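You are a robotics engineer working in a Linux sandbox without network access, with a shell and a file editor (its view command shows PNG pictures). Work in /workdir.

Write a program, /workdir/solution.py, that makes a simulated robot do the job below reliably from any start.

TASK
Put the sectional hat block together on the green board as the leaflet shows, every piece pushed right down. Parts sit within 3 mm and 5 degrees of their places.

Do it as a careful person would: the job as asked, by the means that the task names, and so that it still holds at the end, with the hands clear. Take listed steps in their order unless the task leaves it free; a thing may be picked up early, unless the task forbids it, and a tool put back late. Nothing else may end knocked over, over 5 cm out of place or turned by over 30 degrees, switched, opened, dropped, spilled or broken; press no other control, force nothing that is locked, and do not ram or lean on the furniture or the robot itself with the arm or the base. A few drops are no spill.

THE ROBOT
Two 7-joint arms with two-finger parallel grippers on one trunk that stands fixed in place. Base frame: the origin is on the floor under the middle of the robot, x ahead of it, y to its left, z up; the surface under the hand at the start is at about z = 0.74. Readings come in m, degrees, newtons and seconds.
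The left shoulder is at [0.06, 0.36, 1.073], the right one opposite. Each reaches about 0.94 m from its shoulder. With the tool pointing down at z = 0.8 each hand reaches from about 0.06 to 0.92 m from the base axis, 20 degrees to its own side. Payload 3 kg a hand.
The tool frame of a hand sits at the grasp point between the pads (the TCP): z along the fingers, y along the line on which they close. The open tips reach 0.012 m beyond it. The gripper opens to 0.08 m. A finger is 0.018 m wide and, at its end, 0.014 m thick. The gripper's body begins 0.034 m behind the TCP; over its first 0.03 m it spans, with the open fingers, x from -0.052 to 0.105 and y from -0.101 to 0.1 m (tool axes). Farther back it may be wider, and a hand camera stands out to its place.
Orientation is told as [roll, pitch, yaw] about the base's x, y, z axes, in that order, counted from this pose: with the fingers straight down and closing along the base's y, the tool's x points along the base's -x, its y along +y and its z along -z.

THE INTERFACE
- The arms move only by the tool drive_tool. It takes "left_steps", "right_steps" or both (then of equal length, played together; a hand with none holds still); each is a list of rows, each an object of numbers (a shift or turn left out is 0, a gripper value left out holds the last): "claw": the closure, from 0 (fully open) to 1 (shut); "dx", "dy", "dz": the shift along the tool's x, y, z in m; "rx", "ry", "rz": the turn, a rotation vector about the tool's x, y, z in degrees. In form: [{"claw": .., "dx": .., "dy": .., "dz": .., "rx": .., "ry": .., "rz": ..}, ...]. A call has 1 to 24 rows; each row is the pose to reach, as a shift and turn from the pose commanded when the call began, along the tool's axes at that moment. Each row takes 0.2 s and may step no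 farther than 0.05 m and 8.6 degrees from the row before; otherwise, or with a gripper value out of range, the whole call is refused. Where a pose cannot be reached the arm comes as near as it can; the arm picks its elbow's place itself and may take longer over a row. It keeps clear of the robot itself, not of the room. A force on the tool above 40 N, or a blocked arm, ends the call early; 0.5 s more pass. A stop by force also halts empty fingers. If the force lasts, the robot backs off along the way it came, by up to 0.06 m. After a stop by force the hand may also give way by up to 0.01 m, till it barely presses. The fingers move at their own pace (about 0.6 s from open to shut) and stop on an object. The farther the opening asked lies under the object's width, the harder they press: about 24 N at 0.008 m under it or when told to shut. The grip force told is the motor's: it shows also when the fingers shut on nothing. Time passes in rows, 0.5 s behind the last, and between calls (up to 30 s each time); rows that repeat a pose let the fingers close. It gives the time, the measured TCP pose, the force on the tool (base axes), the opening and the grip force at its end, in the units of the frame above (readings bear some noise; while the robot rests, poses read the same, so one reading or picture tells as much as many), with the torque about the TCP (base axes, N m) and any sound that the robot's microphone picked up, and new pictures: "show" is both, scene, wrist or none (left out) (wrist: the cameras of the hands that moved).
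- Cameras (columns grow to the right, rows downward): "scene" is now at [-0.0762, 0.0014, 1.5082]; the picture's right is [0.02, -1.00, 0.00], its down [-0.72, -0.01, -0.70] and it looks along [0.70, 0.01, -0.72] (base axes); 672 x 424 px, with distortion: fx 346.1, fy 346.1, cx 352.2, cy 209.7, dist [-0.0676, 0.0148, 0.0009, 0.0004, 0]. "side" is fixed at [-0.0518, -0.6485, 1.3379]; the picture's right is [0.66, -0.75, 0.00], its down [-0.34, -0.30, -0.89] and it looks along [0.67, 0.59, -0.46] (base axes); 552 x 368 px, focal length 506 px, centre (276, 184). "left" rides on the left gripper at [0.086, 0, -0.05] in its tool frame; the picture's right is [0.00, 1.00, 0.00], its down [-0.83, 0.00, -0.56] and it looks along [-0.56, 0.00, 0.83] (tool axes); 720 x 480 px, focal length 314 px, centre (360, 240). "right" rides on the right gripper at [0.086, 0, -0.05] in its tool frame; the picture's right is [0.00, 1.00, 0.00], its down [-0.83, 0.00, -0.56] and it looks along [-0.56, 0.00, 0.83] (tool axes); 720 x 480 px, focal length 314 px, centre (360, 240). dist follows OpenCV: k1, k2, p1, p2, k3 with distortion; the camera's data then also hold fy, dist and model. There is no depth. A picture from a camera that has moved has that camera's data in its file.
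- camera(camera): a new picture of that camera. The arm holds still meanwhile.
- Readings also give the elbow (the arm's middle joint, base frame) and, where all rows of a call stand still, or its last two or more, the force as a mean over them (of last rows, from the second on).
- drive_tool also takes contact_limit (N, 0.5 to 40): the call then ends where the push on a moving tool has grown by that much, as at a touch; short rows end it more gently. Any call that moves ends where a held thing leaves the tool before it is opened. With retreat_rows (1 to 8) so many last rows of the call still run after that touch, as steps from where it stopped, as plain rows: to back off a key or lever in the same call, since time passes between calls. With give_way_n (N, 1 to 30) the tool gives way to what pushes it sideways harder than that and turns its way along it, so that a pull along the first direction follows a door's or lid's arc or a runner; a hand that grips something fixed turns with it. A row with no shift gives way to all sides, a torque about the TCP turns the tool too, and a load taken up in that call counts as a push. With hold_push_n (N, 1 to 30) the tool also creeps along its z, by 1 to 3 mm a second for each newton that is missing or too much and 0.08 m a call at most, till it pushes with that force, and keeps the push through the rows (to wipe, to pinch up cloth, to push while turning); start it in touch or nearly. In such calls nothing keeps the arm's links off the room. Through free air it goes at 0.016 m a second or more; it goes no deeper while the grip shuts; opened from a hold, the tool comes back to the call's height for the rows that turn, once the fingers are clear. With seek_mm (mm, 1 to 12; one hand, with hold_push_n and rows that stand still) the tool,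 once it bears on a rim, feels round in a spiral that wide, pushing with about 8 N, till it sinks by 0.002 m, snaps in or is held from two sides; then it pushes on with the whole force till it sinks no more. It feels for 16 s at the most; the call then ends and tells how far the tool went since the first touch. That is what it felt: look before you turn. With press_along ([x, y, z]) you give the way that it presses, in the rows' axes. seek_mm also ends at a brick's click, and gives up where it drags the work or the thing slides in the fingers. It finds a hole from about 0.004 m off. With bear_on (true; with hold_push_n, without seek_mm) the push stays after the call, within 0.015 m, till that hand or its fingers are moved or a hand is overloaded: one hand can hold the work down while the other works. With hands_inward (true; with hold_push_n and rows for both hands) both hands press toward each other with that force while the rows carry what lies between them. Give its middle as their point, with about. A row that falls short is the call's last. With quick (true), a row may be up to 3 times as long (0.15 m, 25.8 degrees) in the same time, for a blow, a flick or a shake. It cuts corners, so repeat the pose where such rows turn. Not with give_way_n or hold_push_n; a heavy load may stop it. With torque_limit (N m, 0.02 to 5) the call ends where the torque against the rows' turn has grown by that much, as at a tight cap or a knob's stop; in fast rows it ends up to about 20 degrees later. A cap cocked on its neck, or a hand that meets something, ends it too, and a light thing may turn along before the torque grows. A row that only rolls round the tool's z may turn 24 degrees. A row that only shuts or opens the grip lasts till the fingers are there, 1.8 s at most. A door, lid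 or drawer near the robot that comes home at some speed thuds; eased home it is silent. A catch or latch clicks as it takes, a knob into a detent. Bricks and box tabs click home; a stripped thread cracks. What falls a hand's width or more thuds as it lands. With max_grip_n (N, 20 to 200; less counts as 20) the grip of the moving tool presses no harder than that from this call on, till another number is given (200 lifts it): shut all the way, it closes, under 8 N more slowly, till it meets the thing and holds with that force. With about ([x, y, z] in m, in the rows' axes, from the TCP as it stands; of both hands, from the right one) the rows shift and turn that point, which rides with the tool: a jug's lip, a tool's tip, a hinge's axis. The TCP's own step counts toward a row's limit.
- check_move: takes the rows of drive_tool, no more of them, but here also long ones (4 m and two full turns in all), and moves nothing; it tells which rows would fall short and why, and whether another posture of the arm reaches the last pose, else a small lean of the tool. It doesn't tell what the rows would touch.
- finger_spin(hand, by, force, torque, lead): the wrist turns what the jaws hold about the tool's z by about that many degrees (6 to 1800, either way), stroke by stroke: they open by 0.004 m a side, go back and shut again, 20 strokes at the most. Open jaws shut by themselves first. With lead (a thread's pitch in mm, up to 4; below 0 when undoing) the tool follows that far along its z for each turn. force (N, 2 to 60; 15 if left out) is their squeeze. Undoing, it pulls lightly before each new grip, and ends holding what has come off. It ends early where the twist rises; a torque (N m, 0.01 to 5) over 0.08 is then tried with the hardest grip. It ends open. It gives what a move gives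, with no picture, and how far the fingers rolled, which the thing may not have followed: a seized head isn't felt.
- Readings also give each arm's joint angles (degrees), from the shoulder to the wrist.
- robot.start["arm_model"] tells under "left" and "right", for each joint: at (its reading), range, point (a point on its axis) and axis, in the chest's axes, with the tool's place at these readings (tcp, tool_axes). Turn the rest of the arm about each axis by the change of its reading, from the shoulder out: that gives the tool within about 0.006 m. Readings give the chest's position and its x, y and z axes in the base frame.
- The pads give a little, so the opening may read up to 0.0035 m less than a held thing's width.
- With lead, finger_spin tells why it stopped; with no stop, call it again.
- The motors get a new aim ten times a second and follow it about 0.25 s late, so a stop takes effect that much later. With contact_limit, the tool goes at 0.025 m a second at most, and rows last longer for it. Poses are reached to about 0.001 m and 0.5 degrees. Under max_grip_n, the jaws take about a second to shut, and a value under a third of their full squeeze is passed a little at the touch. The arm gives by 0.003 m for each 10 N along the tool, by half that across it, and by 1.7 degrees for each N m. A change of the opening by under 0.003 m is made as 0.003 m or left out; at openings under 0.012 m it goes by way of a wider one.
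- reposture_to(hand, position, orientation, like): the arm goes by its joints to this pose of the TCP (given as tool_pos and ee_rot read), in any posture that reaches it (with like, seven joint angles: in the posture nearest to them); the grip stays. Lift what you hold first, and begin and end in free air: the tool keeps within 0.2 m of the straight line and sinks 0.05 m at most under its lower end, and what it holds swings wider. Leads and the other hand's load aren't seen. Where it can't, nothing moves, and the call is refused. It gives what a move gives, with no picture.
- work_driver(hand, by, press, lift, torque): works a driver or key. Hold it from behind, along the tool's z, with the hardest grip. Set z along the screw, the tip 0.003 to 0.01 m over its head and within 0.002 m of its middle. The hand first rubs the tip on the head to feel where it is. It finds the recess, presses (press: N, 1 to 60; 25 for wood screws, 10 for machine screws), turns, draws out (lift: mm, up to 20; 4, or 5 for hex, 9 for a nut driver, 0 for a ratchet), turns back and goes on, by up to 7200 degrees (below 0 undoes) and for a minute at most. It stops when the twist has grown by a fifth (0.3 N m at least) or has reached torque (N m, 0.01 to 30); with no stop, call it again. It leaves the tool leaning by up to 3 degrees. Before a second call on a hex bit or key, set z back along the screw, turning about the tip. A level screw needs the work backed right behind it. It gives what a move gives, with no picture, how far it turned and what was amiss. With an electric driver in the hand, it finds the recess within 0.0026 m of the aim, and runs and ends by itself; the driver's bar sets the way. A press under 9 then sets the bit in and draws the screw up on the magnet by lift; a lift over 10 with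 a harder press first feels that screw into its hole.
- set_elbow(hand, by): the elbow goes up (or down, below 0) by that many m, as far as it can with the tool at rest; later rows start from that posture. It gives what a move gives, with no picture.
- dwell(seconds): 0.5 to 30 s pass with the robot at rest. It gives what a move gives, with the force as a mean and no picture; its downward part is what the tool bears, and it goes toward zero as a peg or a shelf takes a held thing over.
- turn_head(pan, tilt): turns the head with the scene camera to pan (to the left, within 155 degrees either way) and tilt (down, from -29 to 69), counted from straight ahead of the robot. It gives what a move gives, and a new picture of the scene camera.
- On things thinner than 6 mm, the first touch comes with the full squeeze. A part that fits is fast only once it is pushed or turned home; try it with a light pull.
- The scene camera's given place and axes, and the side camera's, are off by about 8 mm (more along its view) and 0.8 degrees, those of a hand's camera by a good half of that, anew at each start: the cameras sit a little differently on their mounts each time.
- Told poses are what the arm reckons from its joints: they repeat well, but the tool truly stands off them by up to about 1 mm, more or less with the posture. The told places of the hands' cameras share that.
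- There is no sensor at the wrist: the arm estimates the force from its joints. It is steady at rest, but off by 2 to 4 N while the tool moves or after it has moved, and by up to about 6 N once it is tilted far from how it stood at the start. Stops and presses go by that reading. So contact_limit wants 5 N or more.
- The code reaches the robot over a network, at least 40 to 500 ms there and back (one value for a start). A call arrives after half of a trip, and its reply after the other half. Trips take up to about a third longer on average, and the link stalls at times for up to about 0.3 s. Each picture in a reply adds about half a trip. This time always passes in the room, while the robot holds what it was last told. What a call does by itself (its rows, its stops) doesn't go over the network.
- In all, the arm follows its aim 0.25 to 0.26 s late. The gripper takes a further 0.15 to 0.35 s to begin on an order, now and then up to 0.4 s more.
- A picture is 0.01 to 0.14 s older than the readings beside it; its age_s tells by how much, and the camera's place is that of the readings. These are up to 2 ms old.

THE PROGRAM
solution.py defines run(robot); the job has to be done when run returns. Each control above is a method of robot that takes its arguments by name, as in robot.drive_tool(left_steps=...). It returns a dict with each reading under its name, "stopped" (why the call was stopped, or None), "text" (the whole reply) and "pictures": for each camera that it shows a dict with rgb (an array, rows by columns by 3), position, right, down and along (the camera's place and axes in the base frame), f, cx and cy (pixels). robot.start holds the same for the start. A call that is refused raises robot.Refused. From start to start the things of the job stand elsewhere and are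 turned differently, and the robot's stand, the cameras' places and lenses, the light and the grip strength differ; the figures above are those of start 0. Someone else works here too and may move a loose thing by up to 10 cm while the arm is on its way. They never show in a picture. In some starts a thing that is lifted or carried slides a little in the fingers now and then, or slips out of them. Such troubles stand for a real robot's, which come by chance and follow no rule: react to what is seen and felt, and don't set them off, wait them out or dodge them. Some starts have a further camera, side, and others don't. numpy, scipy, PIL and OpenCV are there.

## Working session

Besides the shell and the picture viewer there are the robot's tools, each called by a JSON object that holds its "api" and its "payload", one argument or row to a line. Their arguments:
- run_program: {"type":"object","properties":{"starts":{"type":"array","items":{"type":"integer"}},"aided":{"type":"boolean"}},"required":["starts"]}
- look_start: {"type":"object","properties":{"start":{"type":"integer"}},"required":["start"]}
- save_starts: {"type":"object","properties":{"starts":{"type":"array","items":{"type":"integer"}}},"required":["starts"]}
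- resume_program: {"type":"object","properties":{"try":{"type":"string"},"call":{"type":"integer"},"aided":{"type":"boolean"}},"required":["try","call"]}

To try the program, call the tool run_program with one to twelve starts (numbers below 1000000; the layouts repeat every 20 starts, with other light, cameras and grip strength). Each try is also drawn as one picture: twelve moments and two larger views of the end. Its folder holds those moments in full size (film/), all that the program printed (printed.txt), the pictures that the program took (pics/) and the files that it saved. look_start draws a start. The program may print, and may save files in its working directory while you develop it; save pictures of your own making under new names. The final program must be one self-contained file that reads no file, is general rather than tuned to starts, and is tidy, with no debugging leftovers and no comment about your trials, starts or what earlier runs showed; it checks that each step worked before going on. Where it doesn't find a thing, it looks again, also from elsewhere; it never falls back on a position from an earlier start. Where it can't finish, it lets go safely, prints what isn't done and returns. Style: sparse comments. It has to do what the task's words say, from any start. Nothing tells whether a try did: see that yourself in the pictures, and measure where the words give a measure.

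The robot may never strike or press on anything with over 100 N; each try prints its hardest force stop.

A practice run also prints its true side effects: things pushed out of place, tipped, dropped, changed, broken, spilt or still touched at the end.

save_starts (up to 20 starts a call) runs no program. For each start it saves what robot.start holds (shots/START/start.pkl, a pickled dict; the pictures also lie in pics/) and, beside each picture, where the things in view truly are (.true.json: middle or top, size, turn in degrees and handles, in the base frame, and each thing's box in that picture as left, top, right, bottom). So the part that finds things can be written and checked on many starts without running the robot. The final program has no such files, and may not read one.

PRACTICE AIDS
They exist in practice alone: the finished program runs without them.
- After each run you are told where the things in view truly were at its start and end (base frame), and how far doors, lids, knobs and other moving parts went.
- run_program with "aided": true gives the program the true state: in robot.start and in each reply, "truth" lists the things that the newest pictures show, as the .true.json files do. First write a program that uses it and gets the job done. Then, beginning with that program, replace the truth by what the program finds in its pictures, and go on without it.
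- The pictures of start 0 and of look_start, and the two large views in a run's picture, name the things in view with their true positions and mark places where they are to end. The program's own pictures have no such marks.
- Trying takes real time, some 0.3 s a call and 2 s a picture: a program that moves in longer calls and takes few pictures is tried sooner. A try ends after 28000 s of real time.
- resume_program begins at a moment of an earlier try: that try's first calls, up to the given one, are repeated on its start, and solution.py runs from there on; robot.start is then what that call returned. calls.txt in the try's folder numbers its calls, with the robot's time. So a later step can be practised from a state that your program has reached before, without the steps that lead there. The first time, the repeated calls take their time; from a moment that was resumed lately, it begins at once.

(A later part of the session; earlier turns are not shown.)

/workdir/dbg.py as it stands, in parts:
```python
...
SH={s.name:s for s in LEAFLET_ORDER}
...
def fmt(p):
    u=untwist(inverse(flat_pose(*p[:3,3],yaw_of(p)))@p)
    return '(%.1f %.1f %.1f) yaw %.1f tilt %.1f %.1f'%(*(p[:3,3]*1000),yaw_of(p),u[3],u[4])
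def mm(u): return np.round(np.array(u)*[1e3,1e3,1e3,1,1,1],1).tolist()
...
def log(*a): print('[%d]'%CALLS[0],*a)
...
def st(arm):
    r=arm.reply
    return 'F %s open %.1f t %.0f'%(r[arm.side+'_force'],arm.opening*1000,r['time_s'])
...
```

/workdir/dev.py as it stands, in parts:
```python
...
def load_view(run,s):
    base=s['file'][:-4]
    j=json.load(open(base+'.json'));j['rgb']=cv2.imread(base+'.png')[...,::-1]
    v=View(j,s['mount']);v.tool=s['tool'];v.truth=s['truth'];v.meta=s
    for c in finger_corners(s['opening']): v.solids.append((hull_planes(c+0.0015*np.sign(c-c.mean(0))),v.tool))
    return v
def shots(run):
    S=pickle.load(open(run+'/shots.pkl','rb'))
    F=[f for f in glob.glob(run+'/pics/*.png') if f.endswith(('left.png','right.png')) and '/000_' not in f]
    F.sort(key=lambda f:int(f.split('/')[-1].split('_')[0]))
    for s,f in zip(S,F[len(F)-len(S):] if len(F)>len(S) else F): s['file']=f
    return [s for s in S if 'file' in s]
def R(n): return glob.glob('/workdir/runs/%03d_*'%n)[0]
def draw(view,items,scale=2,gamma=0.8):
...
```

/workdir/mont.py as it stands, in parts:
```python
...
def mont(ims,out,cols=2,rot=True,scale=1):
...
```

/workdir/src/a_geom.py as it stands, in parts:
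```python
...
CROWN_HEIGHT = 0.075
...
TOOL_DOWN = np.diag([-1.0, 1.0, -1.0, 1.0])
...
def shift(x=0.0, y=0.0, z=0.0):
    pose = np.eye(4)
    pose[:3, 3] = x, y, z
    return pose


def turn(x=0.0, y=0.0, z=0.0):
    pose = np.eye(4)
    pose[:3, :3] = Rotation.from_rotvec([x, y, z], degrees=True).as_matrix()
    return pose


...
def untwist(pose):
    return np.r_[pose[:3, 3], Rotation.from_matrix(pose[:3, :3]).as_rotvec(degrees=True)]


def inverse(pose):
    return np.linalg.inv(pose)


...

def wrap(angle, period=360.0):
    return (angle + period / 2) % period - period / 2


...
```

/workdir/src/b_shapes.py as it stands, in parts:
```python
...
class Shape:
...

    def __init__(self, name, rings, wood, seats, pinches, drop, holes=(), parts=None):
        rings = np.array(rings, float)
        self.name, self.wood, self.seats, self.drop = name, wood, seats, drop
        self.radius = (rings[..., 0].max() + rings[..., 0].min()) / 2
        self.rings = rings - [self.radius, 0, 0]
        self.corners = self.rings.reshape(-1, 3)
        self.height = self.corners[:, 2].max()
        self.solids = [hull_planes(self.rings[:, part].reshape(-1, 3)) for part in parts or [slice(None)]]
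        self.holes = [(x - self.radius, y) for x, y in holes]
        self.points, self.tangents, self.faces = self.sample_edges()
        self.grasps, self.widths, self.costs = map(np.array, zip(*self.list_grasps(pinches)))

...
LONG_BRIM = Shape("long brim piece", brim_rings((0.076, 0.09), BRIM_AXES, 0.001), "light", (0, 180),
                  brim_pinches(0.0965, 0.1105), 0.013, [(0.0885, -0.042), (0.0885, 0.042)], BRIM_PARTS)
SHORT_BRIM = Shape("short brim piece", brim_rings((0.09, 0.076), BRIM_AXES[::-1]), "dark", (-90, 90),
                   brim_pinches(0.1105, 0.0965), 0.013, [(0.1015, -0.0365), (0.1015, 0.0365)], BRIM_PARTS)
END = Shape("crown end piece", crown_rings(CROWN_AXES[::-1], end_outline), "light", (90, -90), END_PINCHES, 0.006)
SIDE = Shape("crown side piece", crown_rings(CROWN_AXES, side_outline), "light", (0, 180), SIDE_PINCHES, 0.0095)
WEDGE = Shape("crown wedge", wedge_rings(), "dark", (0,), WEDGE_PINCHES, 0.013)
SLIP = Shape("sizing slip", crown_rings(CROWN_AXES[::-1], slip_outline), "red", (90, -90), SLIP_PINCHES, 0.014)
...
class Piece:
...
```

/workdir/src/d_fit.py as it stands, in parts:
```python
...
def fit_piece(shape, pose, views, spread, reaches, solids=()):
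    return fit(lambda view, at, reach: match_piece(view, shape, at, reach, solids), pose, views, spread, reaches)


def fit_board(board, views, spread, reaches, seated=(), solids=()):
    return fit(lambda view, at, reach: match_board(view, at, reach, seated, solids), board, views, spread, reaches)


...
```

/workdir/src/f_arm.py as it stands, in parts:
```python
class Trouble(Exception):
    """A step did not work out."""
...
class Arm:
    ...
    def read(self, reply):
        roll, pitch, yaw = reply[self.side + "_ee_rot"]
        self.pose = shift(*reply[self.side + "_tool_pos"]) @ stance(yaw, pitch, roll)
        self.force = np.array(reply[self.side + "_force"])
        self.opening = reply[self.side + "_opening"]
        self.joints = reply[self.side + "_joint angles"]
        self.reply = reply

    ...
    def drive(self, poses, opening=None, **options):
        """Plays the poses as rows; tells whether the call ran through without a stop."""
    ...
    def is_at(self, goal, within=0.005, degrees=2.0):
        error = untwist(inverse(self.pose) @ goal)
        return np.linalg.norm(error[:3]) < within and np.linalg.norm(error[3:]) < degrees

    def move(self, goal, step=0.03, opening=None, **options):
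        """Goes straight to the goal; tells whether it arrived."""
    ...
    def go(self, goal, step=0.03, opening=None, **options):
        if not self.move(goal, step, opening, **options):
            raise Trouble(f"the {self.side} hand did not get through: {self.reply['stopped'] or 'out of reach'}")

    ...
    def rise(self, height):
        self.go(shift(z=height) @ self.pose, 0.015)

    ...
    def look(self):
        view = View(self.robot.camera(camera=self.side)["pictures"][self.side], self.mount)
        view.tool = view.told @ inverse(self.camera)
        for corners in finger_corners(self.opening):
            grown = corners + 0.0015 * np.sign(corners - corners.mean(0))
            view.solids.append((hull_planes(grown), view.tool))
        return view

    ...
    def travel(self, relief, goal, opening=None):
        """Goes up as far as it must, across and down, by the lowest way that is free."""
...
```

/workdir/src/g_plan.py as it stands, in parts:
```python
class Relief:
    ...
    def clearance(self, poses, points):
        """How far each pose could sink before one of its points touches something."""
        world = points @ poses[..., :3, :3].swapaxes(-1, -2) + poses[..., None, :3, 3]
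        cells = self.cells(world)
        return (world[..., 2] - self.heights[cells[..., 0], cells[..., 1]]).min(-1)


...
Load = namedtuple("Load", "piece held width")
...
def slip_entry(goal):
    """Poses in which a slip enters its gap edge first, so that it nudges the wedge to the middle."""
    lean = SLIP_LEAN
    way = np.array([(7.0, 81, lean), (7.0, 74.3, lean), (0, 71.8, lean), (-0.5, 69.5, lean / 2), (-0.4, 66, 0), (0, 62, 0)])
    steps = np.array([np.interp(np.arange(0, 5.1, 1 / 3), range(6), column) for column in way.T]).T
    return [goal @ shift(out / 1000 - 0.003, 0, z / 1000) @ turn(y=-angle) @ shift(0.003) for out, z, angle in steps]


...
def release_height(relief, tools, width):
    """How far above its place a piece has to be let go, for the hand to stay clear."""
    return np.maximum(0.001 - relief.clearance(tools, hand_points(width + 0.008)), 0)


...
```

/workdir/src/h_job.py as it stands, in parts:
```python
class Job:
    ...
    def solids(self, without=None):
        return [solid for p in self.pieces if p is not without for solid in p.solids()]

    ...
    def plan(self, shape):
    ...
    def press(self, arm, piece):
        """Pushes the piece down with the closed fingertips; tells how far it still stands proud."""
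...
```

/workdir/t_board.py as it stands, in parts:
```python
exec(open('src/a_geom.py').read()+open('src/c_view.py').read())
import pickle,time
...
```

```bash
cd /workdir; cat src/h_job.py aid.py dbg.py dev.py build.sh show.py
```

```text
class Job:
    def __init__(self, robot):
        self.robot = robot
        self.arms = [Arm(robot, "left"), Arm(robot, "right")]
        self.board = None
        self.pieces = []
        self.fixtures = []

    def relief(self, without=None):
        return Relief(self.board, [p for p in self.pieces if p is not without], self.fixtures)

    def solids(self, without=None):
        return [solid for p in self.pieces if p is not without for solid in p.solids()]

    def use(self, arm):
        """Clears the way for one arm."""
        for other in self.arms:
            if other is not arm or (other.is_twisted() and not other.load):
                other.park(self.relief())

    def look_around(self, arm, target, distance, wishes):
        self.use(arm)
        relief, views = self.relief(), []
        for yaw, pitch in wishes:
            pose = arm.viewpoint(relief, target, distance, yaw * arm.sign, pitch)
            if pose is not None:
                arm.travel(relief, pose, 0.08)
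                views.append(arm.look())
        return views

    def find_board(self):
        for arm in self.arms:
            arm.go(shift(z=max(0, 1.04 - arm.pose[2, 3])) @ arm.pose)
            arm.go(arm.rest)
        score, self.board = search_board(View(self.robot.camera(camera="scene")["pictures"]["scene"]), (0.35, -0.4), (0.9, 0.4))
        for arm in self.arms:
            views = self.look_around(arm, self.board[:3, 3], 0.3, [(0, 0)])
            _, self.board = search_board(views[0], self.board[:2, 3] - 0.08, self.board[:2, 3] + 0.08)
            views += self.look_around(arm, self.board[:3, 3], 0.25, [(0, -15), (-75, 10), (-150, 12)])
            arm.mount, arm.board, share = calibrate(views, self.board)
            self.board = arm.board
            log(arm.side, mm(untwist(arm.mount)), fmt(arm.board), share)
            self.survey(arm)

    def survey(self, arm):
        target = self.board[:3, 3] + [-0.06, 0.34 * arm.sign, 0.02]
        views = self.look_around(arm, target, 0.32, [(-150, 15), (-75, 15), (0, 15), (50, 0)])
        self.detect(views, arm)

    def plan_seating(self, piece, pose, seat, relief, bare):
        """The cheapest way for one hand to take the piece from the pose straight to the seat."""
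        shape, plans = piece.shape, []
        for arm in self.arms:
            taking = pick_costs(arm, relief, shape, pose)
            for flip in (0, 180) if shape is WEDGE else (0,):
                goal = seat_pose(arm.board, shape, seat + flip)
                cost = taking + place_costs(arm, bare, shape, goal, shape.drop)
                plans.append(Plan(cost.min(), arm, piece, cost.argmin(), goal, seat))
        return min(plans, key=lambda plan: plan.cost)

    def free_spots(self, shape, relief):
        """Poses on the bare table in which the piece has room around it."""
        reach = np.linalg.norm(shape.corners[:, :2], axis=1).max() + 0.02
        disc = plane_grid((-reach, -reach), (reach + 0.001, reach + 0.001), 0.001, 0.008).reshape(-1, 3)
        disc = disc[np.linalg.norm(disc[:, :2], axis=1) <= reach]
        spots = [shift(x, y, TABLE_Z) for x in np.arange(0.36, 0.7, 0.02) for y in np.arange(-0.4, 0.41, 0.04)]
        spots = [spot for spot in spots if relief.clearance(spot, disc) > 0]
        wishes = [self.board[:3, 3] + [-0.22, y, 0] for y in (0, -0.15, 0.15)]
        return [min(spots, key=lambda spot: np.linalg.norm(spot[:3, 3] - wish)) @ turn(z=yaw)
                for wish in wishes if spots for yaw in range(0, 360, 30)]

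    def plan_detour(self, piece, seats, relief, bare):
        """The cheapest way to set the piece down where a new grip takes it to one of the seats."""
        shape, plans = piece.shape, [Plan(np.inf, *[None] * 5)]
        taking = [pick_costs(arm, relief, shape, piece.pose) for arm in self.arms]
        placing = [np.min([place_costs(arm, bare, shape, seat_pose(arm.board, shape, seat), shape.drop)
                           for seat in seats], 0) for arm in self.arms]
        for spot in self.free_spots(shape, bare):
            there = [pick_costs(arm, bare, shape, spot) for arm in self.arms]
            onward = np.add(there, placing).min()
            for arm, cost in zip(self.arms, np.add(taking, there) - shape.costs):
                plans.append(Plan(cost.min() + onward + 5, arm, piece, cost.argmin(), spot, None))
        return min(plans, key=lambda plan: plan.cost)

    def plan(self, shape):
        loose = [p for p in self.pieces if p.shape is shape and p.seat is None]
        seats = [s for s in shape.seats if all(p.shape is not shape or p.seat != s for p in self.pieces)]
        relief, plans = self.relief(), {}
        for piece in loose:
            bare = self.relief(piece)
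            for seat in seats:
                plan = self.plan_seating(piece, piece.pose, seat, relief, bare)
                if plan.cost > 5 and shape is not SLIP:
                    plan = min(plan, self.plan_detour(piece, [seat], relief, bare), key=lambda p: p.cost)
                plans[piece, seat] = plan
        pairings = [[plans[pair] for pair in zip(loose, order)] for order in permutations(seats)]
        pairing = min(pairings, key=lambda pairing: sum(min(plan.cost, 50) for plan in pairing))
        plan = min(pairing, key=lambda plan: plan.cost, default=None)
        if plan is None or np.isinf(plan.cost):
            raise Trouble(f"no {shape.name} is where a hand can take it")
        return plan

    def pick(self, arm, piece, grasp):
        shape, width = piece.shape, piece.shape.widths[grasp]
        tool, others = shape.grasps[grasp], self.solids(piece)
        self.use(arm)
        relief = self.relief()
        above = 0.01 - relief.clearance(piece.pose @ tool, hand_points(np.array([0, 0.03, 0.06, 0.08]))).min()
        arm.travel(relief, shift(z=above + 0.08) @ piece.pose @ tool, 0.08)
        views = [arm.look()]
        arm.go(shift(z=above + 0.005) @ piece.pose @ tool)
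        views.append(arm.look())
        pose, support = fit_piece(shape, piece.pose, views, [0.01, 0.01, 0.0004, 0.1, 0.1, 5], (0.005, 0.003, 0.0015, 0.001), others)
        log("  pre", mm(untwist(inverse(piece.pose) @ pose)), round(support, 2))
        self.confirm(piece, pose, support, views)
        piece.pose = pose
        arm.go(shift(z=above) @ pose @ tool, opening=width + 0.012)
        arm.grip(width + 0.012)
        arm.go(pose @ tool, 0.005, contact_limit=12)
        arm.settle(pose @ tool)
        arm.grip(0)
        if abs(arm.opening - width) > 0.003:
            raise Trouble(f"the fingers did not close on the {shape.name}")
        view = arm.look()
        pose, support = fit_piece(shape, pose, [view], [0.003, 0.003, 0.0003, 0.5, 0.5, 3], (0.003, 0.002, 0.001, 0.001), others)
        log("  shut", mm(untwist(inverse(piece.pose) @ pose)), round(support, 2), arm.opening)
        arm.load = Load(piece, inverse(view.tool) @ pose, arm.opening)

    def refit_load(self, arm):
        """Looks how the piece sits in the fingers now."""
        piece, held, width = arm.load
        view = arm.look()
        pose, support = fit_piece(piece.shape, view.tool @ held, [view], [0.003] * 3 + [3] * 3, (0.004, 0.002, 0.001, 0.001))
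        log("  held", mm(untwist(inverse(view.tool @ held) @ pose)), round(support, 2), arm.opening)
        arm.load = Load(piece, inverse(view.tool) @ pose, width)

    def deliver(self, plan):
        arm, piece, goal, shape = plan.arm, plan.piece, plan.goal, plan.piece.shape
        relief = self.relief(piece)
        above = 0.01 - relief.clearance(goal, shape.points)
        if plan.seat is not None and shape is WEDGE:
            above = CROWN_HEIGHT + 0.008
        tool = goal @ inverse(arm.load.held)
        above = max(above, release_height(relief, tool, arm.load.width) + 0.01)
        arm.travel(relief, shift(z=above) @ tool)
        self.refit_load(arm)
        tool = goal @ inverse(arm.load.held)
        early = release_height(relief, tool, arm.load.width)
        if shape is SLIP:
            entry = [pose @ inverse(arm.load.held) for pose in slip_entry(goal)]
            arm.go(entry[0], 0.01)
            arm.settle(entry[0])
            if not arm.drive(entry[1:], contact_limit=18):
                raise Trouble("the slip did not enter its gap")
        else:
            arm.go(shift(z=above) @ tool)
            arm.settle(shift(z=above) @ tool)
        arm.move(shift(z=early or -0.001) @ tool, 0.004, contact_limit=15)
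        short = arm.pose[2, 3] - tool[2, 3] - early
        log("  down early %.1f short %.1f" % (early * 1e3, short * 1e3), st(arm))
        if early + short > shape.drop + 0.003:
            raise Trouble(f"the {shape.name} did not go down")
        width, arm.load = arm.load.width, None
        arm.grip(width + {WEDGE: 0.0012, SLIP: 0.003}.get(shape, 0.008))
        if shape is WEDGE and plan.seat is None:
            arm.grip(width + 0.008)
        piece.pose, piece.seat = goal, plan.seat
        arm.rise(max(0.012 + goal[2, 3] + shape.height - arm.pose[2, 3] + 0.012, 0.01))

    def press(self, arm, piece):
        """Pushes the piece down with the closed fingertips; tells how far it still stands proud."""
        shape = piece.shape
        x = {LONG_BRIM: 0.0945, SHORT_BRIM: 0.1085, END: 0.052, SIDE: 0.044}.get(shape, shape.radius)
        spot = arm.board @ turn(z=piece.seat) @ shift(x, 0, shape.height)
        yaw, relief = arm.angles(arm.pose)[0], self.relief()
        offsets = np.array(list(product(range(-180, 180, 15), range(-36, 37, 6))))
        tools = np.array([shift(*spot[:3, 3]) @ shift(z=0.009 * abs(np.sin(np.radians(b)))) @ stance(yaw + a, b)
                          @ shift(z=-0.012) for a, b in offsets])
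        cost = ((offsets / [120, 12]) ** 2).sum(1) + arm.strain(tools)
        cost[relief.clearance(tools, HAND_POINTS[HAND_POINTS[:, 2] < 0]) < 0.003] = np.inf
        if np.isinf(cost.min()):
            raise Trouble(f"the {shape.name} is out of reach")
        tool = tools[cost.argmin()]
        arm.travel(relief, shift(z=0.022) @ tool)
        arm.grip(0)
        arm.move(shift(z=-0.003) @ tool, 0.004, contact_limit=15)
        proud = arm.pose[2, 3] - tool[2, 3]
        log("  press", offsets[cost.argmin()], round(proud * 1e3, 1), st(arm))
        if proud > 0.002:
            arm.drive([arm.pose] * 15, hold_push_n=25)
            proud = arm.pose[2, 3] - tool[2, 3]
            log("  push", round(proud * 1e3, 1), st(arm))
        arm.rise(0.025)
        return proud

    def build(self):
        self.find_board()
        for shape in LEAFLET_ORDER:
            troubles = 0
            while sum(p.shape is shape and p.seat is not None for p in self.pieces) < len(shape.seats):
                try:
                    plan = self.plan(shape)
                    self.describe(plan)
                    self.pick(plan.arm, plan.piece, plan.grasp)
                    self.deliver(plan)
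                    if plan.seat is not None:
                        self.press(plan.arm, plan.piece)
                        self.inspect(plan.arm, plan.piece)
                except Trouble as trouble:
                    troubles += 1
                    log("TROUBLE", trouble)
                    if not self.recover(trouble) or troubles > 3:
                        return
        self.use(None)
def detect(self,views,arm):
    T={}
    for v in views:
        for t in v.truth:
            if t['name'] in SH: T[t['name'],tuple(t['centre'])]=t
            if t['name']=='slip holder': self.fixtures=[(box_corners((-.031,.031),(-.045,.045),(0,.022)),flat_pose(*t['centre'][:2],.74,t['yaw']))]
    for t in T.values():
        p=truth_pose(t)
        if t['tilt']>3: log('tilted',t);continue
        if not any(np.linalg.norm(q.pose[:3,3]-p[:3,3])<.01 for q in self.pieces): self.pieces.append(Piece(SH[t['name']],p))
Job.detect=detect
def confirm(self,piece,pose,support,views):
    T=[t for t in views[-1].truth+views[0].truth if t['name']==piece.shape.name]
    d=min([np.linalg.norm(truth_pose(t)[:3,3]-pose[:3,3]) for t in T],default=1)
    if d>.004:
        log('moved; truth',[(t['centre'],t['yaw'],t['tilt']) for t in T],[(t['centre'],t['yaw'],t['tilt']) for t in views[0].truth if t['name']==piece.shape.name]);raise Trouble('moved')
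Job.confirm=confirm
def inspect(self,arm,piece):
    v=self.look_around(arm,piece.pose[:3,3]+[0,0,piece.shape.height],.17,[(arm.angles(arm.pose)[0]*arm.sign,10)])[0]
    for t in v.truth:
        if t['name']==piece.shape.name and np.linalg.norm(truth_pose(t)[:3,3]-piece.pose[:3,3])<.03:
            log('  truth',mm(untwist(inverse(piece.pose)@truth_pose(t))),t['tilt'])
Job.inspect=inspect
def recover(self,trouble):
    for arm in self.arms:
        if arm.load: arm.rise(.03);arm.look();return False
    for arm in self.arms:
        if not arm.is_at(arm.rest,.02,10): arm.look();arm.grip(.08);arm.rise(.08);arm.look()
    self.pieces=[p for p in self.pieces if p.seat is not None]
    for arm in self.arms:
        self.detect(self.look_around(arm,self.board[:3,3],.3,[(0,10),(-90,10)]),arm);self.survey(arm)
    return True
Job.recover=recover
def run(robot):
    t=time.process_time()
    try:
        JOB.append(Job(Proxy(robot)));JOB[0].build()
    finally:
        pickle.dump(SHOTS,open('shots.pkl','wb'));log('cpu',time.process_time()-t)


import pickle, time
OFF={'long brim piece':90,'short brim piece':0,'crown end piece':0,'crown side piece':90,'crown wedge':90,'sizing slip':0}
SH={s.name:s for s in LEAFLET_ORDER}
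def truth_pose(t): return flat_pose(t['centre'][0],t['centre'][1],t['foot_top_z'][0],t['yaw']+OFF[t['name']])
def fmt(p):
    u=untwist(inverse(flat_pose(*p[:3,3],yaw_of(p)))@p)
    return '(%.1f %.1f %.1f) yaw %.1f tilt %.1f %.1f'%(*(p[:3,3]*1000),yaw_of(p),u[3],u[4])
def mm(u): return np.round(np.array(u)*[1e3,1e3,1e3,1,1,1],1).tolist()
SHOTS=[];CALLS=[0];JL=open('joints.txt','w')
def log(*a): print('[%d]'%CALLS[0],*a)
class Proxy:
    def __init__(s,robot): s.r=robot;s.start=robot.start;s.Refused=robot.Refused;s.last=None
    def __getattr__(s,name):
        def f(**kw):
            CALLS[0]+=1;s.last=getattr(s.r,name)(**kw)
            for side in ('left','right'):
                if side+'_steps' in kw or kw.get('hand')==side:
                    JL.write('%d %s %s %s %s %s el %s\n'%(CALLS[0],name[:5],side[0],[round(x*1e3) for x in s.last[side+'_tool_pos']],[round(x) for x in s.last[side+'_ee_rot']],[round(x) for x in s.last[side+'_joint angles']],[round(x*1e3) for x in s.last[side+'_elbow']]));JL.flush()
                    for l in s.last['text'].split('\n'):
                        if l.startswith(side+' hand'): log('   short:',l[:200])
            if s.last['stopped']: log('   stop:',s.last['stopped'][:150])
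            snd=[l for l in s.last['text'].split('\n') if not l.startswith(('left','right','chest','head','time','stop','taken'))]
            if snd: log('   text:',str(snd)[:300])
            return s.last
        return f
def st(arm):
    r=arm.reply
    return 'F %s open %.1f t %.0f'%(r[arm.side+'_force'],arm.opening*1000,r['time_s'])
_look=Arm.look
def look(arm):
    import sys
    v=_look(arm);v.truth=arm.robot.last.get('truth');f=sys._getframe(1)
    tag=f.f_code.co_name
    if tag=='look_around': tag=f.f_back.f_code.co_name
    SHOTS.append(dict(call=CALLS[0],tag=tag,side=arm.side,mount=arm.mount,tool=v.tool,opening=arm.opening,truth=v.truth,board=arm.board,
       load=arm.load and (arm.load.piece.shape.name,arm.load.held),pieces=[(p.shape.name,p.pose,p.seat) for p in JOB[0].pieces]))
    return v
Arm.look=look
JOB=[]
def describe(self,plan):
    G=plan.piece.shape.grasps[plan.grasp];r,p,y=Rotation.from_matrix((G@TOOL_DOWN)[:3,:3]).as_euler('xyz',degrees=True)
    log('==',plan.piece.shape.name,'seat',plan.seat,plan.arm.side,'cost %.1f'%plan.cost,'G',(G[:3,3]*1e3).round().tolist(),'yaw %.0f pitch %.0f'%(y,p),'from',fmt(plan.piece.pose)[:32])
Job.describe=describe
_go=Arm.go
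def go(arm,goal,*a,**k):
    try: _go(arm,goal,*a,**k)
    except Trouble:
        log('   go failed: at',(arm.pose[:3,3]*1e3).round().tolist(),arm.angles(arm.pose).round().tolist(),'goal',(goal[:3,3]*1e3).round().tolist(),arm.angles(goal).round().tolist(),'strain',arm.strain(arm.pose).round(1),arm.strain(goal).round(1),arm.reply[arm.side+'_joint angles']);raise
Arm.go=go
import glob,pickle,time,json
exec(''.join(open(f).read() for f in sorted(glob.glob('/workdir/src/*.py'))))
exec(open('/workdir/dbg.py').read())
from mont import mont
def load_view(run,s):
    base=s['file'][:-4]
    j=json.load(open(base+'.json'));j['rgb']=cv2.imread(base+'.png')[...,::-1]
    v=View(j,s['mount']);v.tool=s['tool'];v.truth=s['truth'];v.meta=s
    for c in finger_corners(s['opening']): v.solids.append((hull_planes(c+0.0015*np.sign(c-c.mean(0))),v.tool))
    return v
def shots(run):
    S=pickle.load(open(run+'/shots.pkl','rb'))
    F=[f for f in glob.glob(run+'/pics/*.png') if f.endswith(('left.png','right.png')) and '/000_' not in f]
    F.sort(key=lambda f:int(f.split('/')[-1].split('_')[0]))
    for s,f in zip(S,F[len(F)-len(S):] if len(F)>len(S) else F): s['file']=f
    return [s for s in S if 'file' in s]
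def R(n): return glob.glob('/workdir/runs/%03d_*'%n)[0]
def draw(view,items,scale=2,gamma=0.8):
    im=(255*(view.rgb[...,::-1]/255)**gamma).astype(np.uint8)
    im=cv2.resize(im,None,fx=scale,fy=scale,interpolation=cv2.INTER_CUBIC)
    for shape,pose in items:
        if shape is None: P=apply(pose,LINE_POINTS)
        elif isinstance(shape,np.ndarray): P=apply(pose,shape)
        else: P=apply(pose,shape.points[shape.visible(apply(inverse(pose),view.pose[:3,3]))])
        for u in (view.project(P)+.5)*scale-.5:
            cv2.circle(im,tuple(np.round(u*16).astype(int)),12,(255,255,0),-1,cv2.LINE_AA,4)
    return im
#!/bin/bash
# ./build.sh extra...  -> solution.py
cat src/*.py dbg.py "$@" > solution.py && python -c "import ast;ast.parse(open('solution.py').read())"
exec(open('/workdir/dev.py').read())
import sys
S=shots(R(int(sys.argv[1])));want=[int(a) for a in sys.argv[2:]]
ims=[cv2.imread(s['file']) for w in want for s in S if s['call']==w]
mont(ims,'/workdir/tmp/m.png',2 if len(ims)<5 else 3,True,1 if len(ims)<5 else .7)
```

View /workdir/start0/pics/000_scene.png

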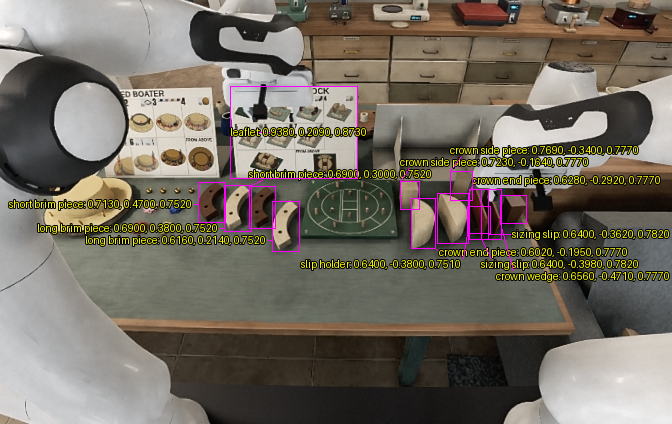

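```bash
cd /workdir; cat t5.py mont.py; ls runs; ls runs/012*; cat runs/012*/printed.txt | head -80
```

```text
exec(open('dev.py').read())
import sys
for n in map(int,sys.argv[1:]):
  S=shots(R(n))
  for side in ('left','right'):
    V=[load_view(n,s) for s in S if s['tag']=='find_board' and s['side']==side]
    b=[s['board'] for s in S if s['side']==side][-1]
    m,b,sh=calibrate(V,b);print(side,mm(untwist(m)),fmt(b),round(sh,2))
  for s in S:
    if s['tag']!='refit_load': continue
    v=load_view(n,s);shape=SH[s['load'][0]]
    t0=time.time()
    p,su=fit_piece(shape,v.tool@s['load'][1],[v],[.003]*3+[3]*3,(.004,.002,.001,.001))
    seated=[Piece(SH[a],b,c) for a,b,c in s['pieces'] if c is not None]
    b,sb=fit_board(s['board'],[v],[.002,.002,.002,.15,.15,.4],(.003,.002,.001),seated,Piece(shape,p).solids())
    T=[t for t in v.truth if t['name']==shape.name];T=min(T,key=lambda t:np.linalg.norm(truth_pose(t)[:3,3]-p[:3,3]))
    print(s['call'],shape.name,s['side'],'board',fmt(b),round(sb,2),'piece-truth',((p[:3,3]-truth_pose(T)[:3,3])*1e3).round(1),'t %.1f'%(time.time()-t0))
import sys,cv2,numpy as np
def mont(ims,out,cols=2,rot=True,scale=1):
    ims=[cv2.resize(i[::-1,::-1] if rot else i,None,fx=scale,fy=scale,interpolation=cv2.INTER_CUBIC if scale>1 else cv2.INTER_AREA) for i in ims]
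    h=max(i.shape[0] for i in ims); w=max(i.shape[1] for i in ims)
    rows=(len(ims)+cols-1)//cols
    M=np.zeros((rows*h,cols*w,3),np.uint8)
    for k,i in enumerate(ims):
        if i.ndim==2: i=np.dstack([i]*3)
        M[k//cols*h:k//cols*h+i.shape[0],k%cols*w:k%cols*w+i.shape[1]]=i
    cv2.imwrite(out,M)
if __name__=='__main__':
    mont([cv2.imread(f) for f in sys.argv[4:]],sys.argv[1],int(sys.argv[2]),True,float(sys.argv[3]))
002_start0
003_start0
004_start1
005_start1
006_start1
007_start1
008_start1
009_start15
010_start15
011_start1
012_start1
calls.txt
film
film.png
joints.txt
pics
printed.txt
shots.pkl
solution.py
[13] left [-2.9, -0.7, -5.7, 0.4, -0.1, 0.1] (591.6 -29.9 758.0) yaw 0.1 tilt 0.0 0.0 0.9775815217391305
[30]    short: right hand out of reach, approached as far as the arm can: row 1
[31] right [-0.3, 3.2, -3.1, -0.2, -0.1, -0.1] (592.4 -30.0 757.9) yaw -0.3 tilt 0.0 0.0 0.9612771739130435
[39] == long brim piece seat 180 left cost 0.0 G [11.0, 0.0, 16.0] yaw 90 pitch 0 from (590.0 170.0 740.0) yaw 90.0 til
[45]   pre [-0.9, 0.3, -0.6, 0.1, 0.0, -0.2] 0.74
[53]   shut [-1.1, -0.1, -0.1, 0.1, -0.2, -0.3] 0.78 0.0411
[57]   held [0.1, -0.2, 0.1, -0.8, -0.4, 0.0] 0.72 0.0411
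[62]   down early 0.0 short 1.0 F [9.0, 1.9, 1.2] open 41.1 t 114
[67]   press [0 0] 0.6 F [-0.5, 1.5, 6.9] open 0.0 t 123
[70]   truth [-0.1, -0.0, -0.0, 0.0, 0.0, -0.1] 0
[70] == long brim piece seat 0 left cost 4.5 G [3.0, 43.0, 18.0] yaw -70 pitch -12 from (574.0 333.0 740.0) yaw 91.0 til
[72]    short: left hand out of reach, approached as far as the arm can: row 1
[76]   pre [-0.0, 0.7, -0.6, -0.1, 0.0, -0.1] 0.76
[84]   shut [1.3, -0.2, -0.1, -0.3, 0.1, -0.3] 0.71 0.04
[88]   held [0.2, -0.4, -0.4, -0.1, 0.0, -0.0] 0.79 0.04
[92]   down early 7.0 short -0.7 F [0.8, -0.6, -1.5] open 40.0 t 157
[97]   press [30  0] 0.4 F [-2.5, 1.6, 5.5] open 0.0 t 167
[100]   truth [-0.3, -0.3, -0.0, 0.0, 0.0, 0.9] 0
[100] == short brim piece seat -90 left cost 2.2 G [12.0, -10.0, 25.0] yaw -97 pitch 0 from (590.0 250.0 740.0) yaw 90.0 til
[104]   pre [0.2, 0.8, -0.5, -0.0, 0.0, 0.2] 0.81
[112]   shut [1.0, -0.0, -0.1, -0.0, 0.0, 0.1] 0.77 0.04
[116]    short: left hand out of reach, approached as far as the arm can: row 1
[117]   held [0.0, -0.0, -0.1, 0.0, 0.1, 0.1] 0.77 0.04
[122]   down early 1.3 short -0.4 F [-0.9, 2.5, -0.6] open 40.0 t 208
[127]   press [0 0] 0.4 F [-2.9, 2.4, 4.8] open 0.0 t 216
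[130]   truth [-0.5, 0.2, -0.0, 0.0, 0.0, -0.1] 0
[130] == short brim piece seat 90 left cost 3.8 G [12.0, 12.0, 28.0] yaw -83 pitch -24 from (621.0 436.0 740.0) yaw 86.0 til
[135]   pre [-0.6, 0.2, -0.7, -0.1, 0.0, -0.4] 0.79
[143]   shut [1.6, 0.4, 0.2, -0.2, 0.5, -0.2] 0.87 0.04
[146]    short: left hand out of reach, approached as far as the arm can: row 1
[147]   held [-0.0, -0.0, -0.0, 0.1, -0.2, -0.2] 0.83 0.04
[152]   down early 0.0 short -0.4 F [0.1, 0.5, 1.5] open 40.0 t 255
[157]   press [0 0] 0.5 F [-3.3, 2.1, 8.9] open 0.0 t 264
[160]   truth [-0.8, 0.4, -0.0, 0.0, 0.0, -0.1] 0
[160] == crown end piece seat 90 left cost 0.0 G [0.0, 0.0, 52.0] yaw -90 pitch 0 from (543.0 -234.0 740.0) yaw -88.0 t
[163]    short: left hand out of reach, approached as far as the arm can: row 1
[166]   pre [0.4, 0.3, 0.3, -0.1, 0.0, -0.2] 0.88
[174]   shut [1.7, 0.0, -0.4, -0.2, 0.2, -0.3] 0.92 0.0581
[178]   held [-0.1, 0.2, -0.1, 0.2, -0.0, -0.2] 0.93 0.0581
[183]    stop: stopped in row 8 (left hand): the force on the tool changed by as much as was asked; the commanded pose now lies on the row's line, as far along as th
[183]   down early 0.0 short 18.3 F [-0.4, -0.1, -1.7] open 58.1 t 305
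[183] TROUBLE the crown end piece did not go down
[185] cpu 16.082229566000002
```

```bash
cd /workdir; python t5.py 12; cat > t6.py <<'E'
exec(open('dev.py').read())
S=shots(R(12))
ims=[]
for s in S:
    if s['call'] in (174,178,185):
        v=load_view(12,s)
        it=[(None,s['board'])]
        if s['load']: it.append((SH[s['load'][0]],v.tool@s['load'][1]))
        else: it+= [(SH[a],b) for a,b,c in s['pieces'] if a=='crown end piece']
        it+=[(SH[a],b) for a,b,c in s['pieces'] if c is not None]
        ims.append(draw(v,it,1.3))
        print(s['call'],fmt(v.tool@TOOL_DOWN),[ (t['centre'],t['yaw'],t['tilt'],t['foot_top_z']) for t in v.truth if 'end' in t['name']])
        if s['load']: print(fmt(v.tool@s['load'][1]))
mont(ims,'tmp/m.png',2,True)
E
python t6.py; sed -n '172,190p' runs/012*/joints.txt; tail -12 runs/012*/joints.txt
```

```text
left [-2.9, -0.7, -5.7, 0.4, -0.1, 0.1] (591.6 -29.9 758.0) yaw 0.1 tilt 0.0 0.0 1.0
right [-0.3, 3.2, -3.1, -0.2, -0.1, -0.1] (592.4 -30.0 757.9) yaw -0.3 tilt 0.0 0.0 1.0
57 long brim piece left board (592.5 -29.9 757.7) yaw 0.1 tilt -0.0 0.1 0.91 piece-truth [ 0.2 -0.3  1.3] t 0.0
88 long brim piece left board (591.8 -29.4 758.3) yaw -0.0 tilt -0.1 0.1 0.86 piece-truth [ 0.5 -0.9 -0.3] t 0.0
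117 short brim piece left board (591.7 -30.7 758.9) yaw -0.0 tilt 0.1 -0.0 0.76 piece-truth [-0.6 -0.7 -0.2] t 0.0
147 short brim piece left board (591.2 -29.7 758.0) yaw 0.0 tilt -0.2 -0.1 0.73 piece-truth [-1.   0.7  0.8] t 0.0
178 crown end piece left board (591.1 -29.8 757.1) yaw 0.3 tilt -0.2 -0.2 0.71 piece-truth [-1.1  1.1 -0. ] t 0.1
174 (543.5 -235.7 791.5) yaw -178.4 tilt -0.2 -0.3 [([0.543, -0.235, 0.778], -89.0, 0, [0.74, 0.815]), ([0.52, -0.329, 0.777], -104.0, 0, [0.74, 0.815])]
178 (592.2 28.6 843.7) yaw 0.2 tilt -0.1 -0.2 [([0.593, 0.028, 0.83], 90.0, 0, [0.792, 0.867]), ([0.52, -0.329, 0.777], -104.0, 0, [0.74, 0.815])]
(592.1 29.1 792.1) yaw 90.2 tilt -0.1 0.2
185 (591.5 29.1 857.3) yaw 0.5 tilt 0.3 -0.2 [([0.594, 0.029, 0.844], 90.0, 7, [0.798, 0.89]), ([0.52, -0.329, 0.777], -104.0, 0, [0.74, 0.815])]
(591.2 29.9 805.6) yaw 90.3 tilt 0.1 -0.2
171 drive l [544, -234, 792] [0, 0, -178] [41, 63, 16, 64, -18, 56, -120] el [285, 135, 1148]
172 drive l [543, -235, 791] [0, 0, -178] [41, 63, 16, 62, -17, 57, -120] el [285, 135, 1145]
173 drive l [543, -235, 792] [0, 0, -178] [41, 63, 16, 63, -17, 57, -120] el [285, 135, 1146]
175 drive l [542, -235, 844] [0, 0, -178] [40, 58, 17, 65, -17, 60, -120] el [281, 142, 1176]
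176 drive l [586, -2, 843] [0, 0, -21] [47, 34, -13, 107, 12, 40, 6] el [239, 195, 1291]
177 drive l [592, 29, 844] [0, 0, 0] [49, 33, -17, 110, 15, 39, 22] el [235, 198, 1296]
179 drive l [591, 29, 844] [0, 0, 0] [49, 33, -18, 110, 14, 39, 23] el [235, 198, 1296]
180 drive l [591, 28, 844] [0, 0, 0] [49, 33, -18, 110, 14, 39, 23] el [235, 197, 1296]
181 drive l [592, 29, 844] [0, 0, 0] [48, 33, -17, 110, 15, 39, 22] el [236, 199, 1296]
182 drive l [591, 28, 844] [0, -1, 0] [49, 33, -18, 110, 14, 39, 23] el [234, 197, 1297]
183 drive l [591, 28, 828] [0, -1, 0] [49, 34, -17, 110, 15, 37, 23] el [239, 193, 1289]
184 drive l [591, 29, 858] [0, 0, 0] [49, 31, -18, 110, 14, 41, 24] el [231, 202, 1303]
```

View /workdir/tmp/m.png

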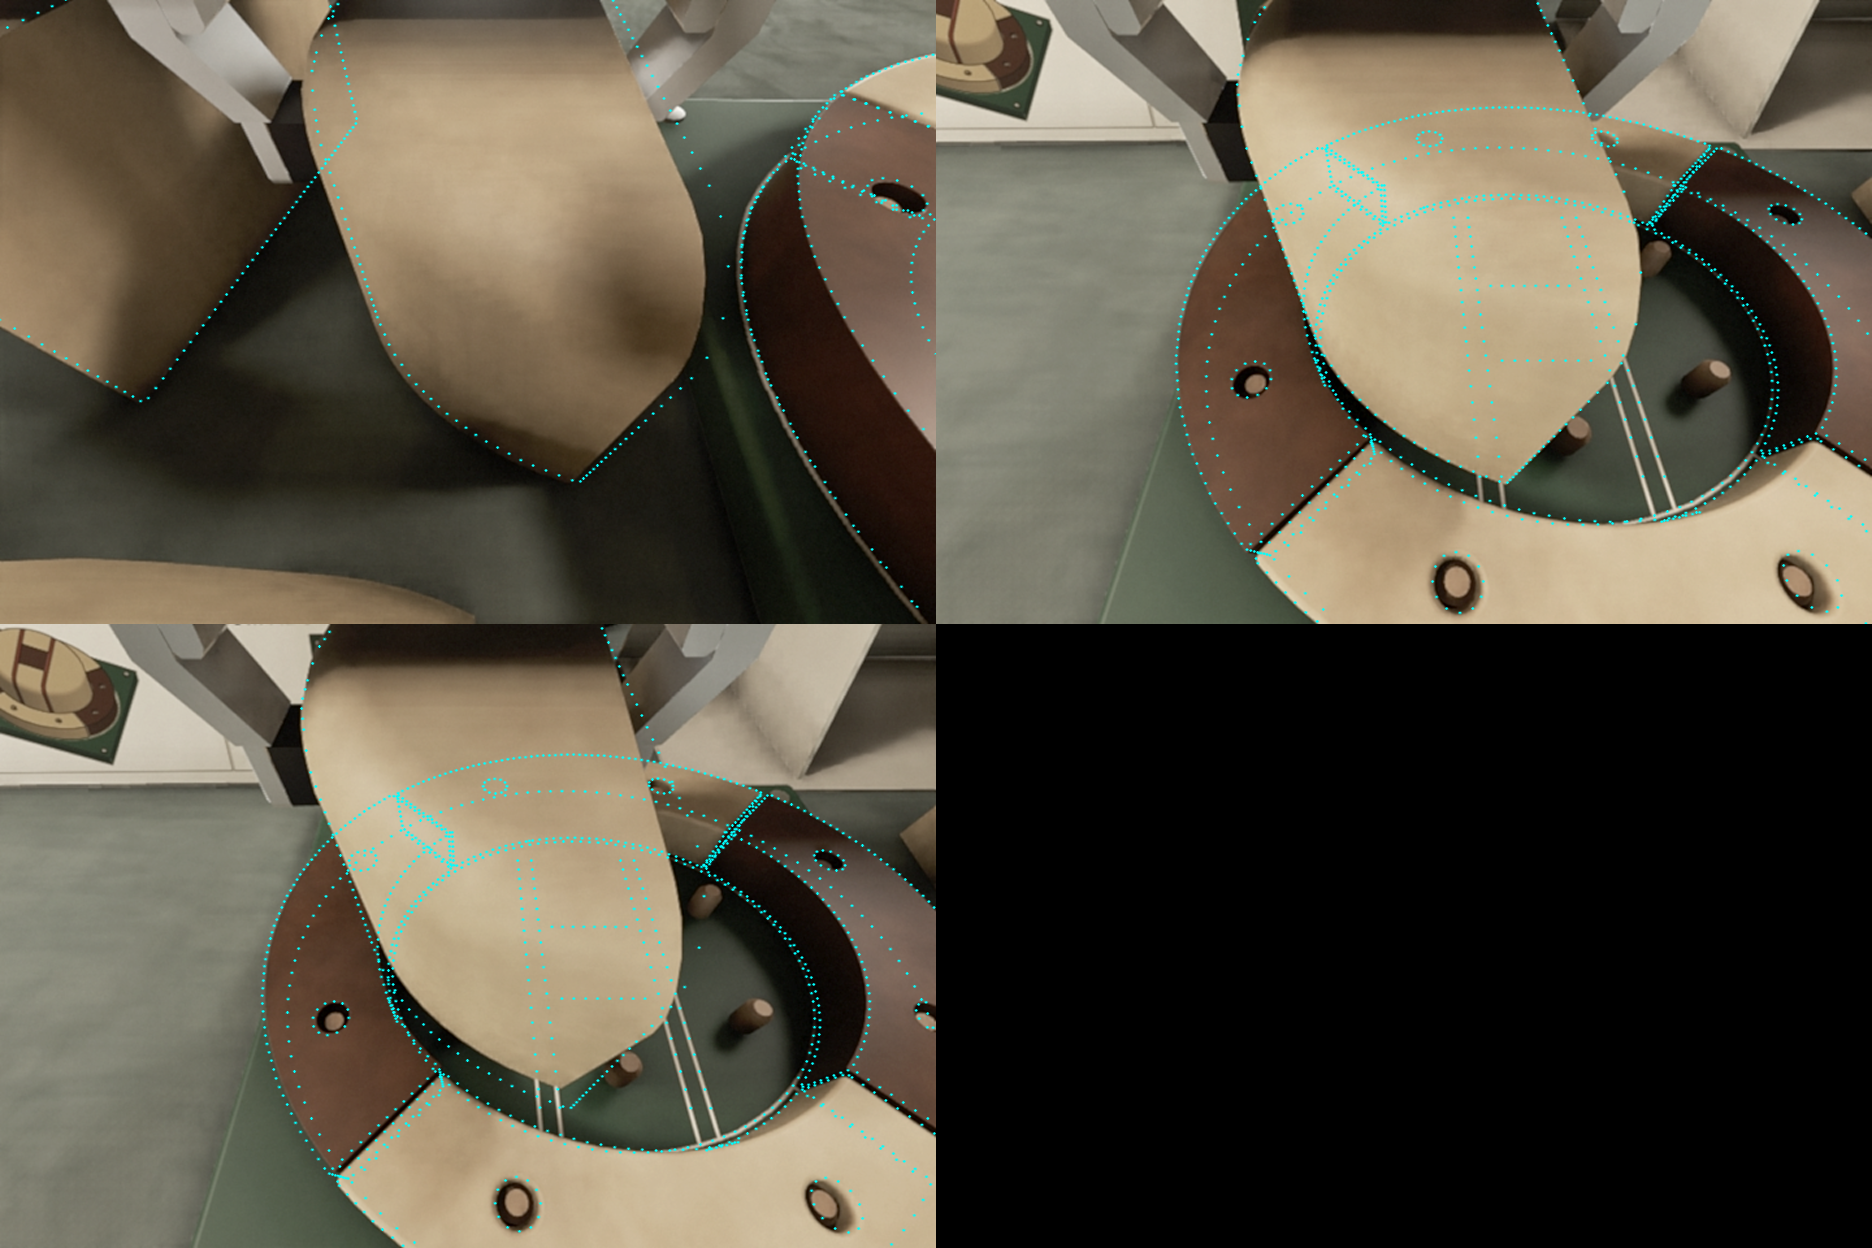

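```bash
cd /workdir; sed -n '176,186p' runs/012*/calls.txt | cut -c1-400; ls runs/012*/pics | head -20; python - <<'E'
import json,glob
f=sorted(glob.glob('/workdir/runs/012*/pics/*178*.json'));print(f)
E
```

```text
176 296.6 s drive_tool
177 298.4 s drive_tool
178 298.6 s camera
179 299.7 s drive_tool
180 300.6 s drive_tool
181 301.6 s drive_tool
182 302.5 s drive_tool
183 304.8 s drive_tool
184 306.6 s drive_tool
185 306.8 s camera
000_left.json
000_left.png
000_right.json
000_right.png
000_scene.json
000_scene.png
000_side.json
000_side.png
006_scene.json
006_scene.png
009_left.json
009_left.png
011_left.json
011_left.png
014_left.json
014_left.png
016_left.json
016_left.png
019_left.json
019_left.png
[]
```

```bash
cd /workdir; python - <<'E'
import re
s=open('src/h_job.py').read()
a=s.index("    def refit_load(self, arm):");b=s.index("    def press(self, arm, piece):")
new='''    def seated(self):
        return [p for p in self.pieces if p.seat is not None]

    def refit_load(self, plan):
        """Looks how the piece sits in the fingers now; returns its goal as the same picture shows it."""
        arm = plan.arm
        piece, held, width = arm.load
        view = arm.look()
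        pose, support = fit_piece(piece.shape, view.tool @ held, [view], [0.003] * 3 + [3] * 3, (0.004, 0.002, 0.001, 0.001))
        if support < 0.6 or not is_near(pose, view.tool @ held, 0.002, 3):
            pose, support = self.search_load(view, piece.shape, held)
        log("  held", mm(untwist(inverse(view.tool @ held) @ pose)), round(support, 2), arm.opening)
        arm.load = Load(piece, inverse(view.tool) @ pose, width)
        if plan.seat is None:
            return plan.goal
        board, support = fit_board(arm.board, [view], [0.002] * 3 + [0.15, 0.15, 0.4], (0.003, 0.002, 0.001),
                                   self.seated(), Piece(piece.shape, pose).solids())
        log("  board", mm(untwist(inverse(arm.board) @ board)), round(support, 2))
        return board @ inverse(arm.board) @ plan.goal if support > 0.3 else plan.goal

    def search_load(self, view, shape, held):
        """Finds a piece that has slid or swung between the pads."""
        fits = []
        for x, z, angle in product((-0.008, 0, 0.008), (0, 0.008), range(-24, 25, 8)):
            guess = view.tool @ shift(x, 0, z) @ turn(y=angle) @ held
            fits.append(fit_piece(shape, guess, [view], [0.004] * 3 + [4] * 3, (0.005, 0.003, 0.002, 0.001)))
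        return max(fits, key=lambda found: found[1])

    def lower(self, plan, relief, above):
        """Lines the piece up by sight and lowers it; tells whether it went down."""
        arm, shape = plan.arm, plan.piece.shape
        inward = shape.inward if plan.seat is not None else 0.0
        for _ in range(3):
            goal = self.refit_load(plan)
            grip = inverse(arm.load.held)
            hover = goal @ shift(-inward, 0, above) @ grip
            aligned = arm.is_at(hover, 0.003, 2.5)
            arm.go(hover)
            if aligned:
                break
        early = release_height(relief, goal @ grip, arm.load.width)
        if shape is SLIP:
            way = slip_entry(goal)
            arm.go(way[0] @ grip, 0.01)
            way = way[1:] + [goal @ shift(z=z) for z in np.linspace(0.054, early or -0.001, 8)]
        else:
            arm.settle(hover)
            stops = [(-inward, 0, above)] + [(-inward, 0, 0.016), (0, 0, 0.016)] * (inward > 0) + [(0, 0, early or -0.001)]
            way = [goal @ shift(*point) for point in polyline(stops, 24)]
        arm.drive([pose @ grip for pose in way], contact_limit=15)
        error = untwist(inverse(goal) @ arm.pose @ arm.load.held)
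        log("  down early %.1f" % (early * 1e3), mm(error), st(arm))
        return error[2] < min(early + 0.004, shape.drop + 0.003)

    def deliver(self, plan):
        arm, piece, goal, shape = plan.arm, plan.piece, plan.goal, plan.piece.shape
        relief = self.relief(piece)
        above = 0.01 - relief.clearance(goal, shape.points)
        if plan.seat is not None and shape is WEDGE:
            above = CROWN_HEIGHT + 0.008
        tool = goal @ inverse(arm.load.held)
        above = max(above, release_height(relief, tool, arm.load.width) + 0.01)
        arm.travel(relief, goal @ shift(-shape.inward * (plan.seat is not None), 0, above) @ inverse(arm.load.held))
        for _ in range(3):
            if self.lower(plan, relief, above):
                break
            arm.rise(above + goal[2, 3] - (arm.pose @ arm.load.held)[2, 3])
        else:
            raise Trouble(f"the {shape.name} did not go down")
        width, arm.load = arm.load.width, None
        arm.grip(width + {WEDGE: 0.0012, SLIP: 0.003}.get(shape, 0.008))
        if shape is WEDGE and plan.seat is None:
            arm.grip(width + 0.008)
        piece.pose, piece.seat = goal, plan.seat
        arm.rise(max(0.012 + goal[2, 3] + shape.height - arm.pose[2, 3] + 0.012, 0.01))

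'''
s=s[:a]+new+s[b:]
open('src/h_job.py','w').write(s)
s=open('src/a_geom.py').read()
s=s.replace('''def wrap(angle''','''def is_near(pose, other, within, degrees):
    error = untwist(inverse(pose) @ other)
    return np.linalg.norm(error[:3]) < within and np.linalg.norm(error[3:]) < degrees


def polyline(stops, count):
    """Points along straight legs, about count of them in all, that include every stop but the first."""
    stops = np.array(stops, float)
    lengths = np.linalg.norm(np.diff(stops, axis=0), axis=1)
    step = max(lengths.sum() / (count - len(lengths)), 0.004)
    return [point for a, b, length in zip(stops, stops[1:], lengths)
            for point in np.linspace(a, b, int(length / step) + 2)[1:]]


def wrap(angle''')
open('src/a_geom.py','w').write(s)
s=open('src/f_arm.py').read()
s=s.replace('''        error = untwist(inverse(self.pose) @ goal)
        return np.linalg.norm(error[:3]) < within and np.linalg.norm(error[3:]) < degrees
''','''        return is_near(self.pose, goal, within, degrees)
''')
open('src/f_arm.py','w').write(s)
s=open('src/b_shapes.py').read()
s=s.replace("drop, holes=(), parts=None):","drop, inward=0.0, holes=(), parts=None):")
s=s.replace("self.name, self.wood, self.seats, self.drop = name, wood, seats, drop","self.name, self.wood, self.seats, self.drop, self.inward = name, wood, seats, drop, inward")
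s=s.replace("0.013, [(0.0885","0.013, 0.0, [(0.0885").replace("0.013, [(0.1015","0.013, 0.0, [(0.1015")
s=s.replace("END_PINCHES, 0.006)","END_PINCHES, 0.006, 0.01)").replace("SIDE_PINCHES, 0.0095)","SIDE_PINCHES, 0.0095, 0.003)")
open('src/b_shapes.py','w').write(s)
s=open('dbg.py').read()
s+='''
def settle(arm,goal):
    E=[mm(untwist(inverse(goal)@arm.pose))]
    for _ in range(3):
        if arm.is_at(goal,0.0004,0.25): break
        arm.move(goal);E.append(mm(untwist(inverse(goal)@arm.pose)))
    log('    settle',*E)
Arm.settle=settle
'''
open('dbg.py','w').write(s)
E
./build.sh aid.py
```

```text
(no output)
```

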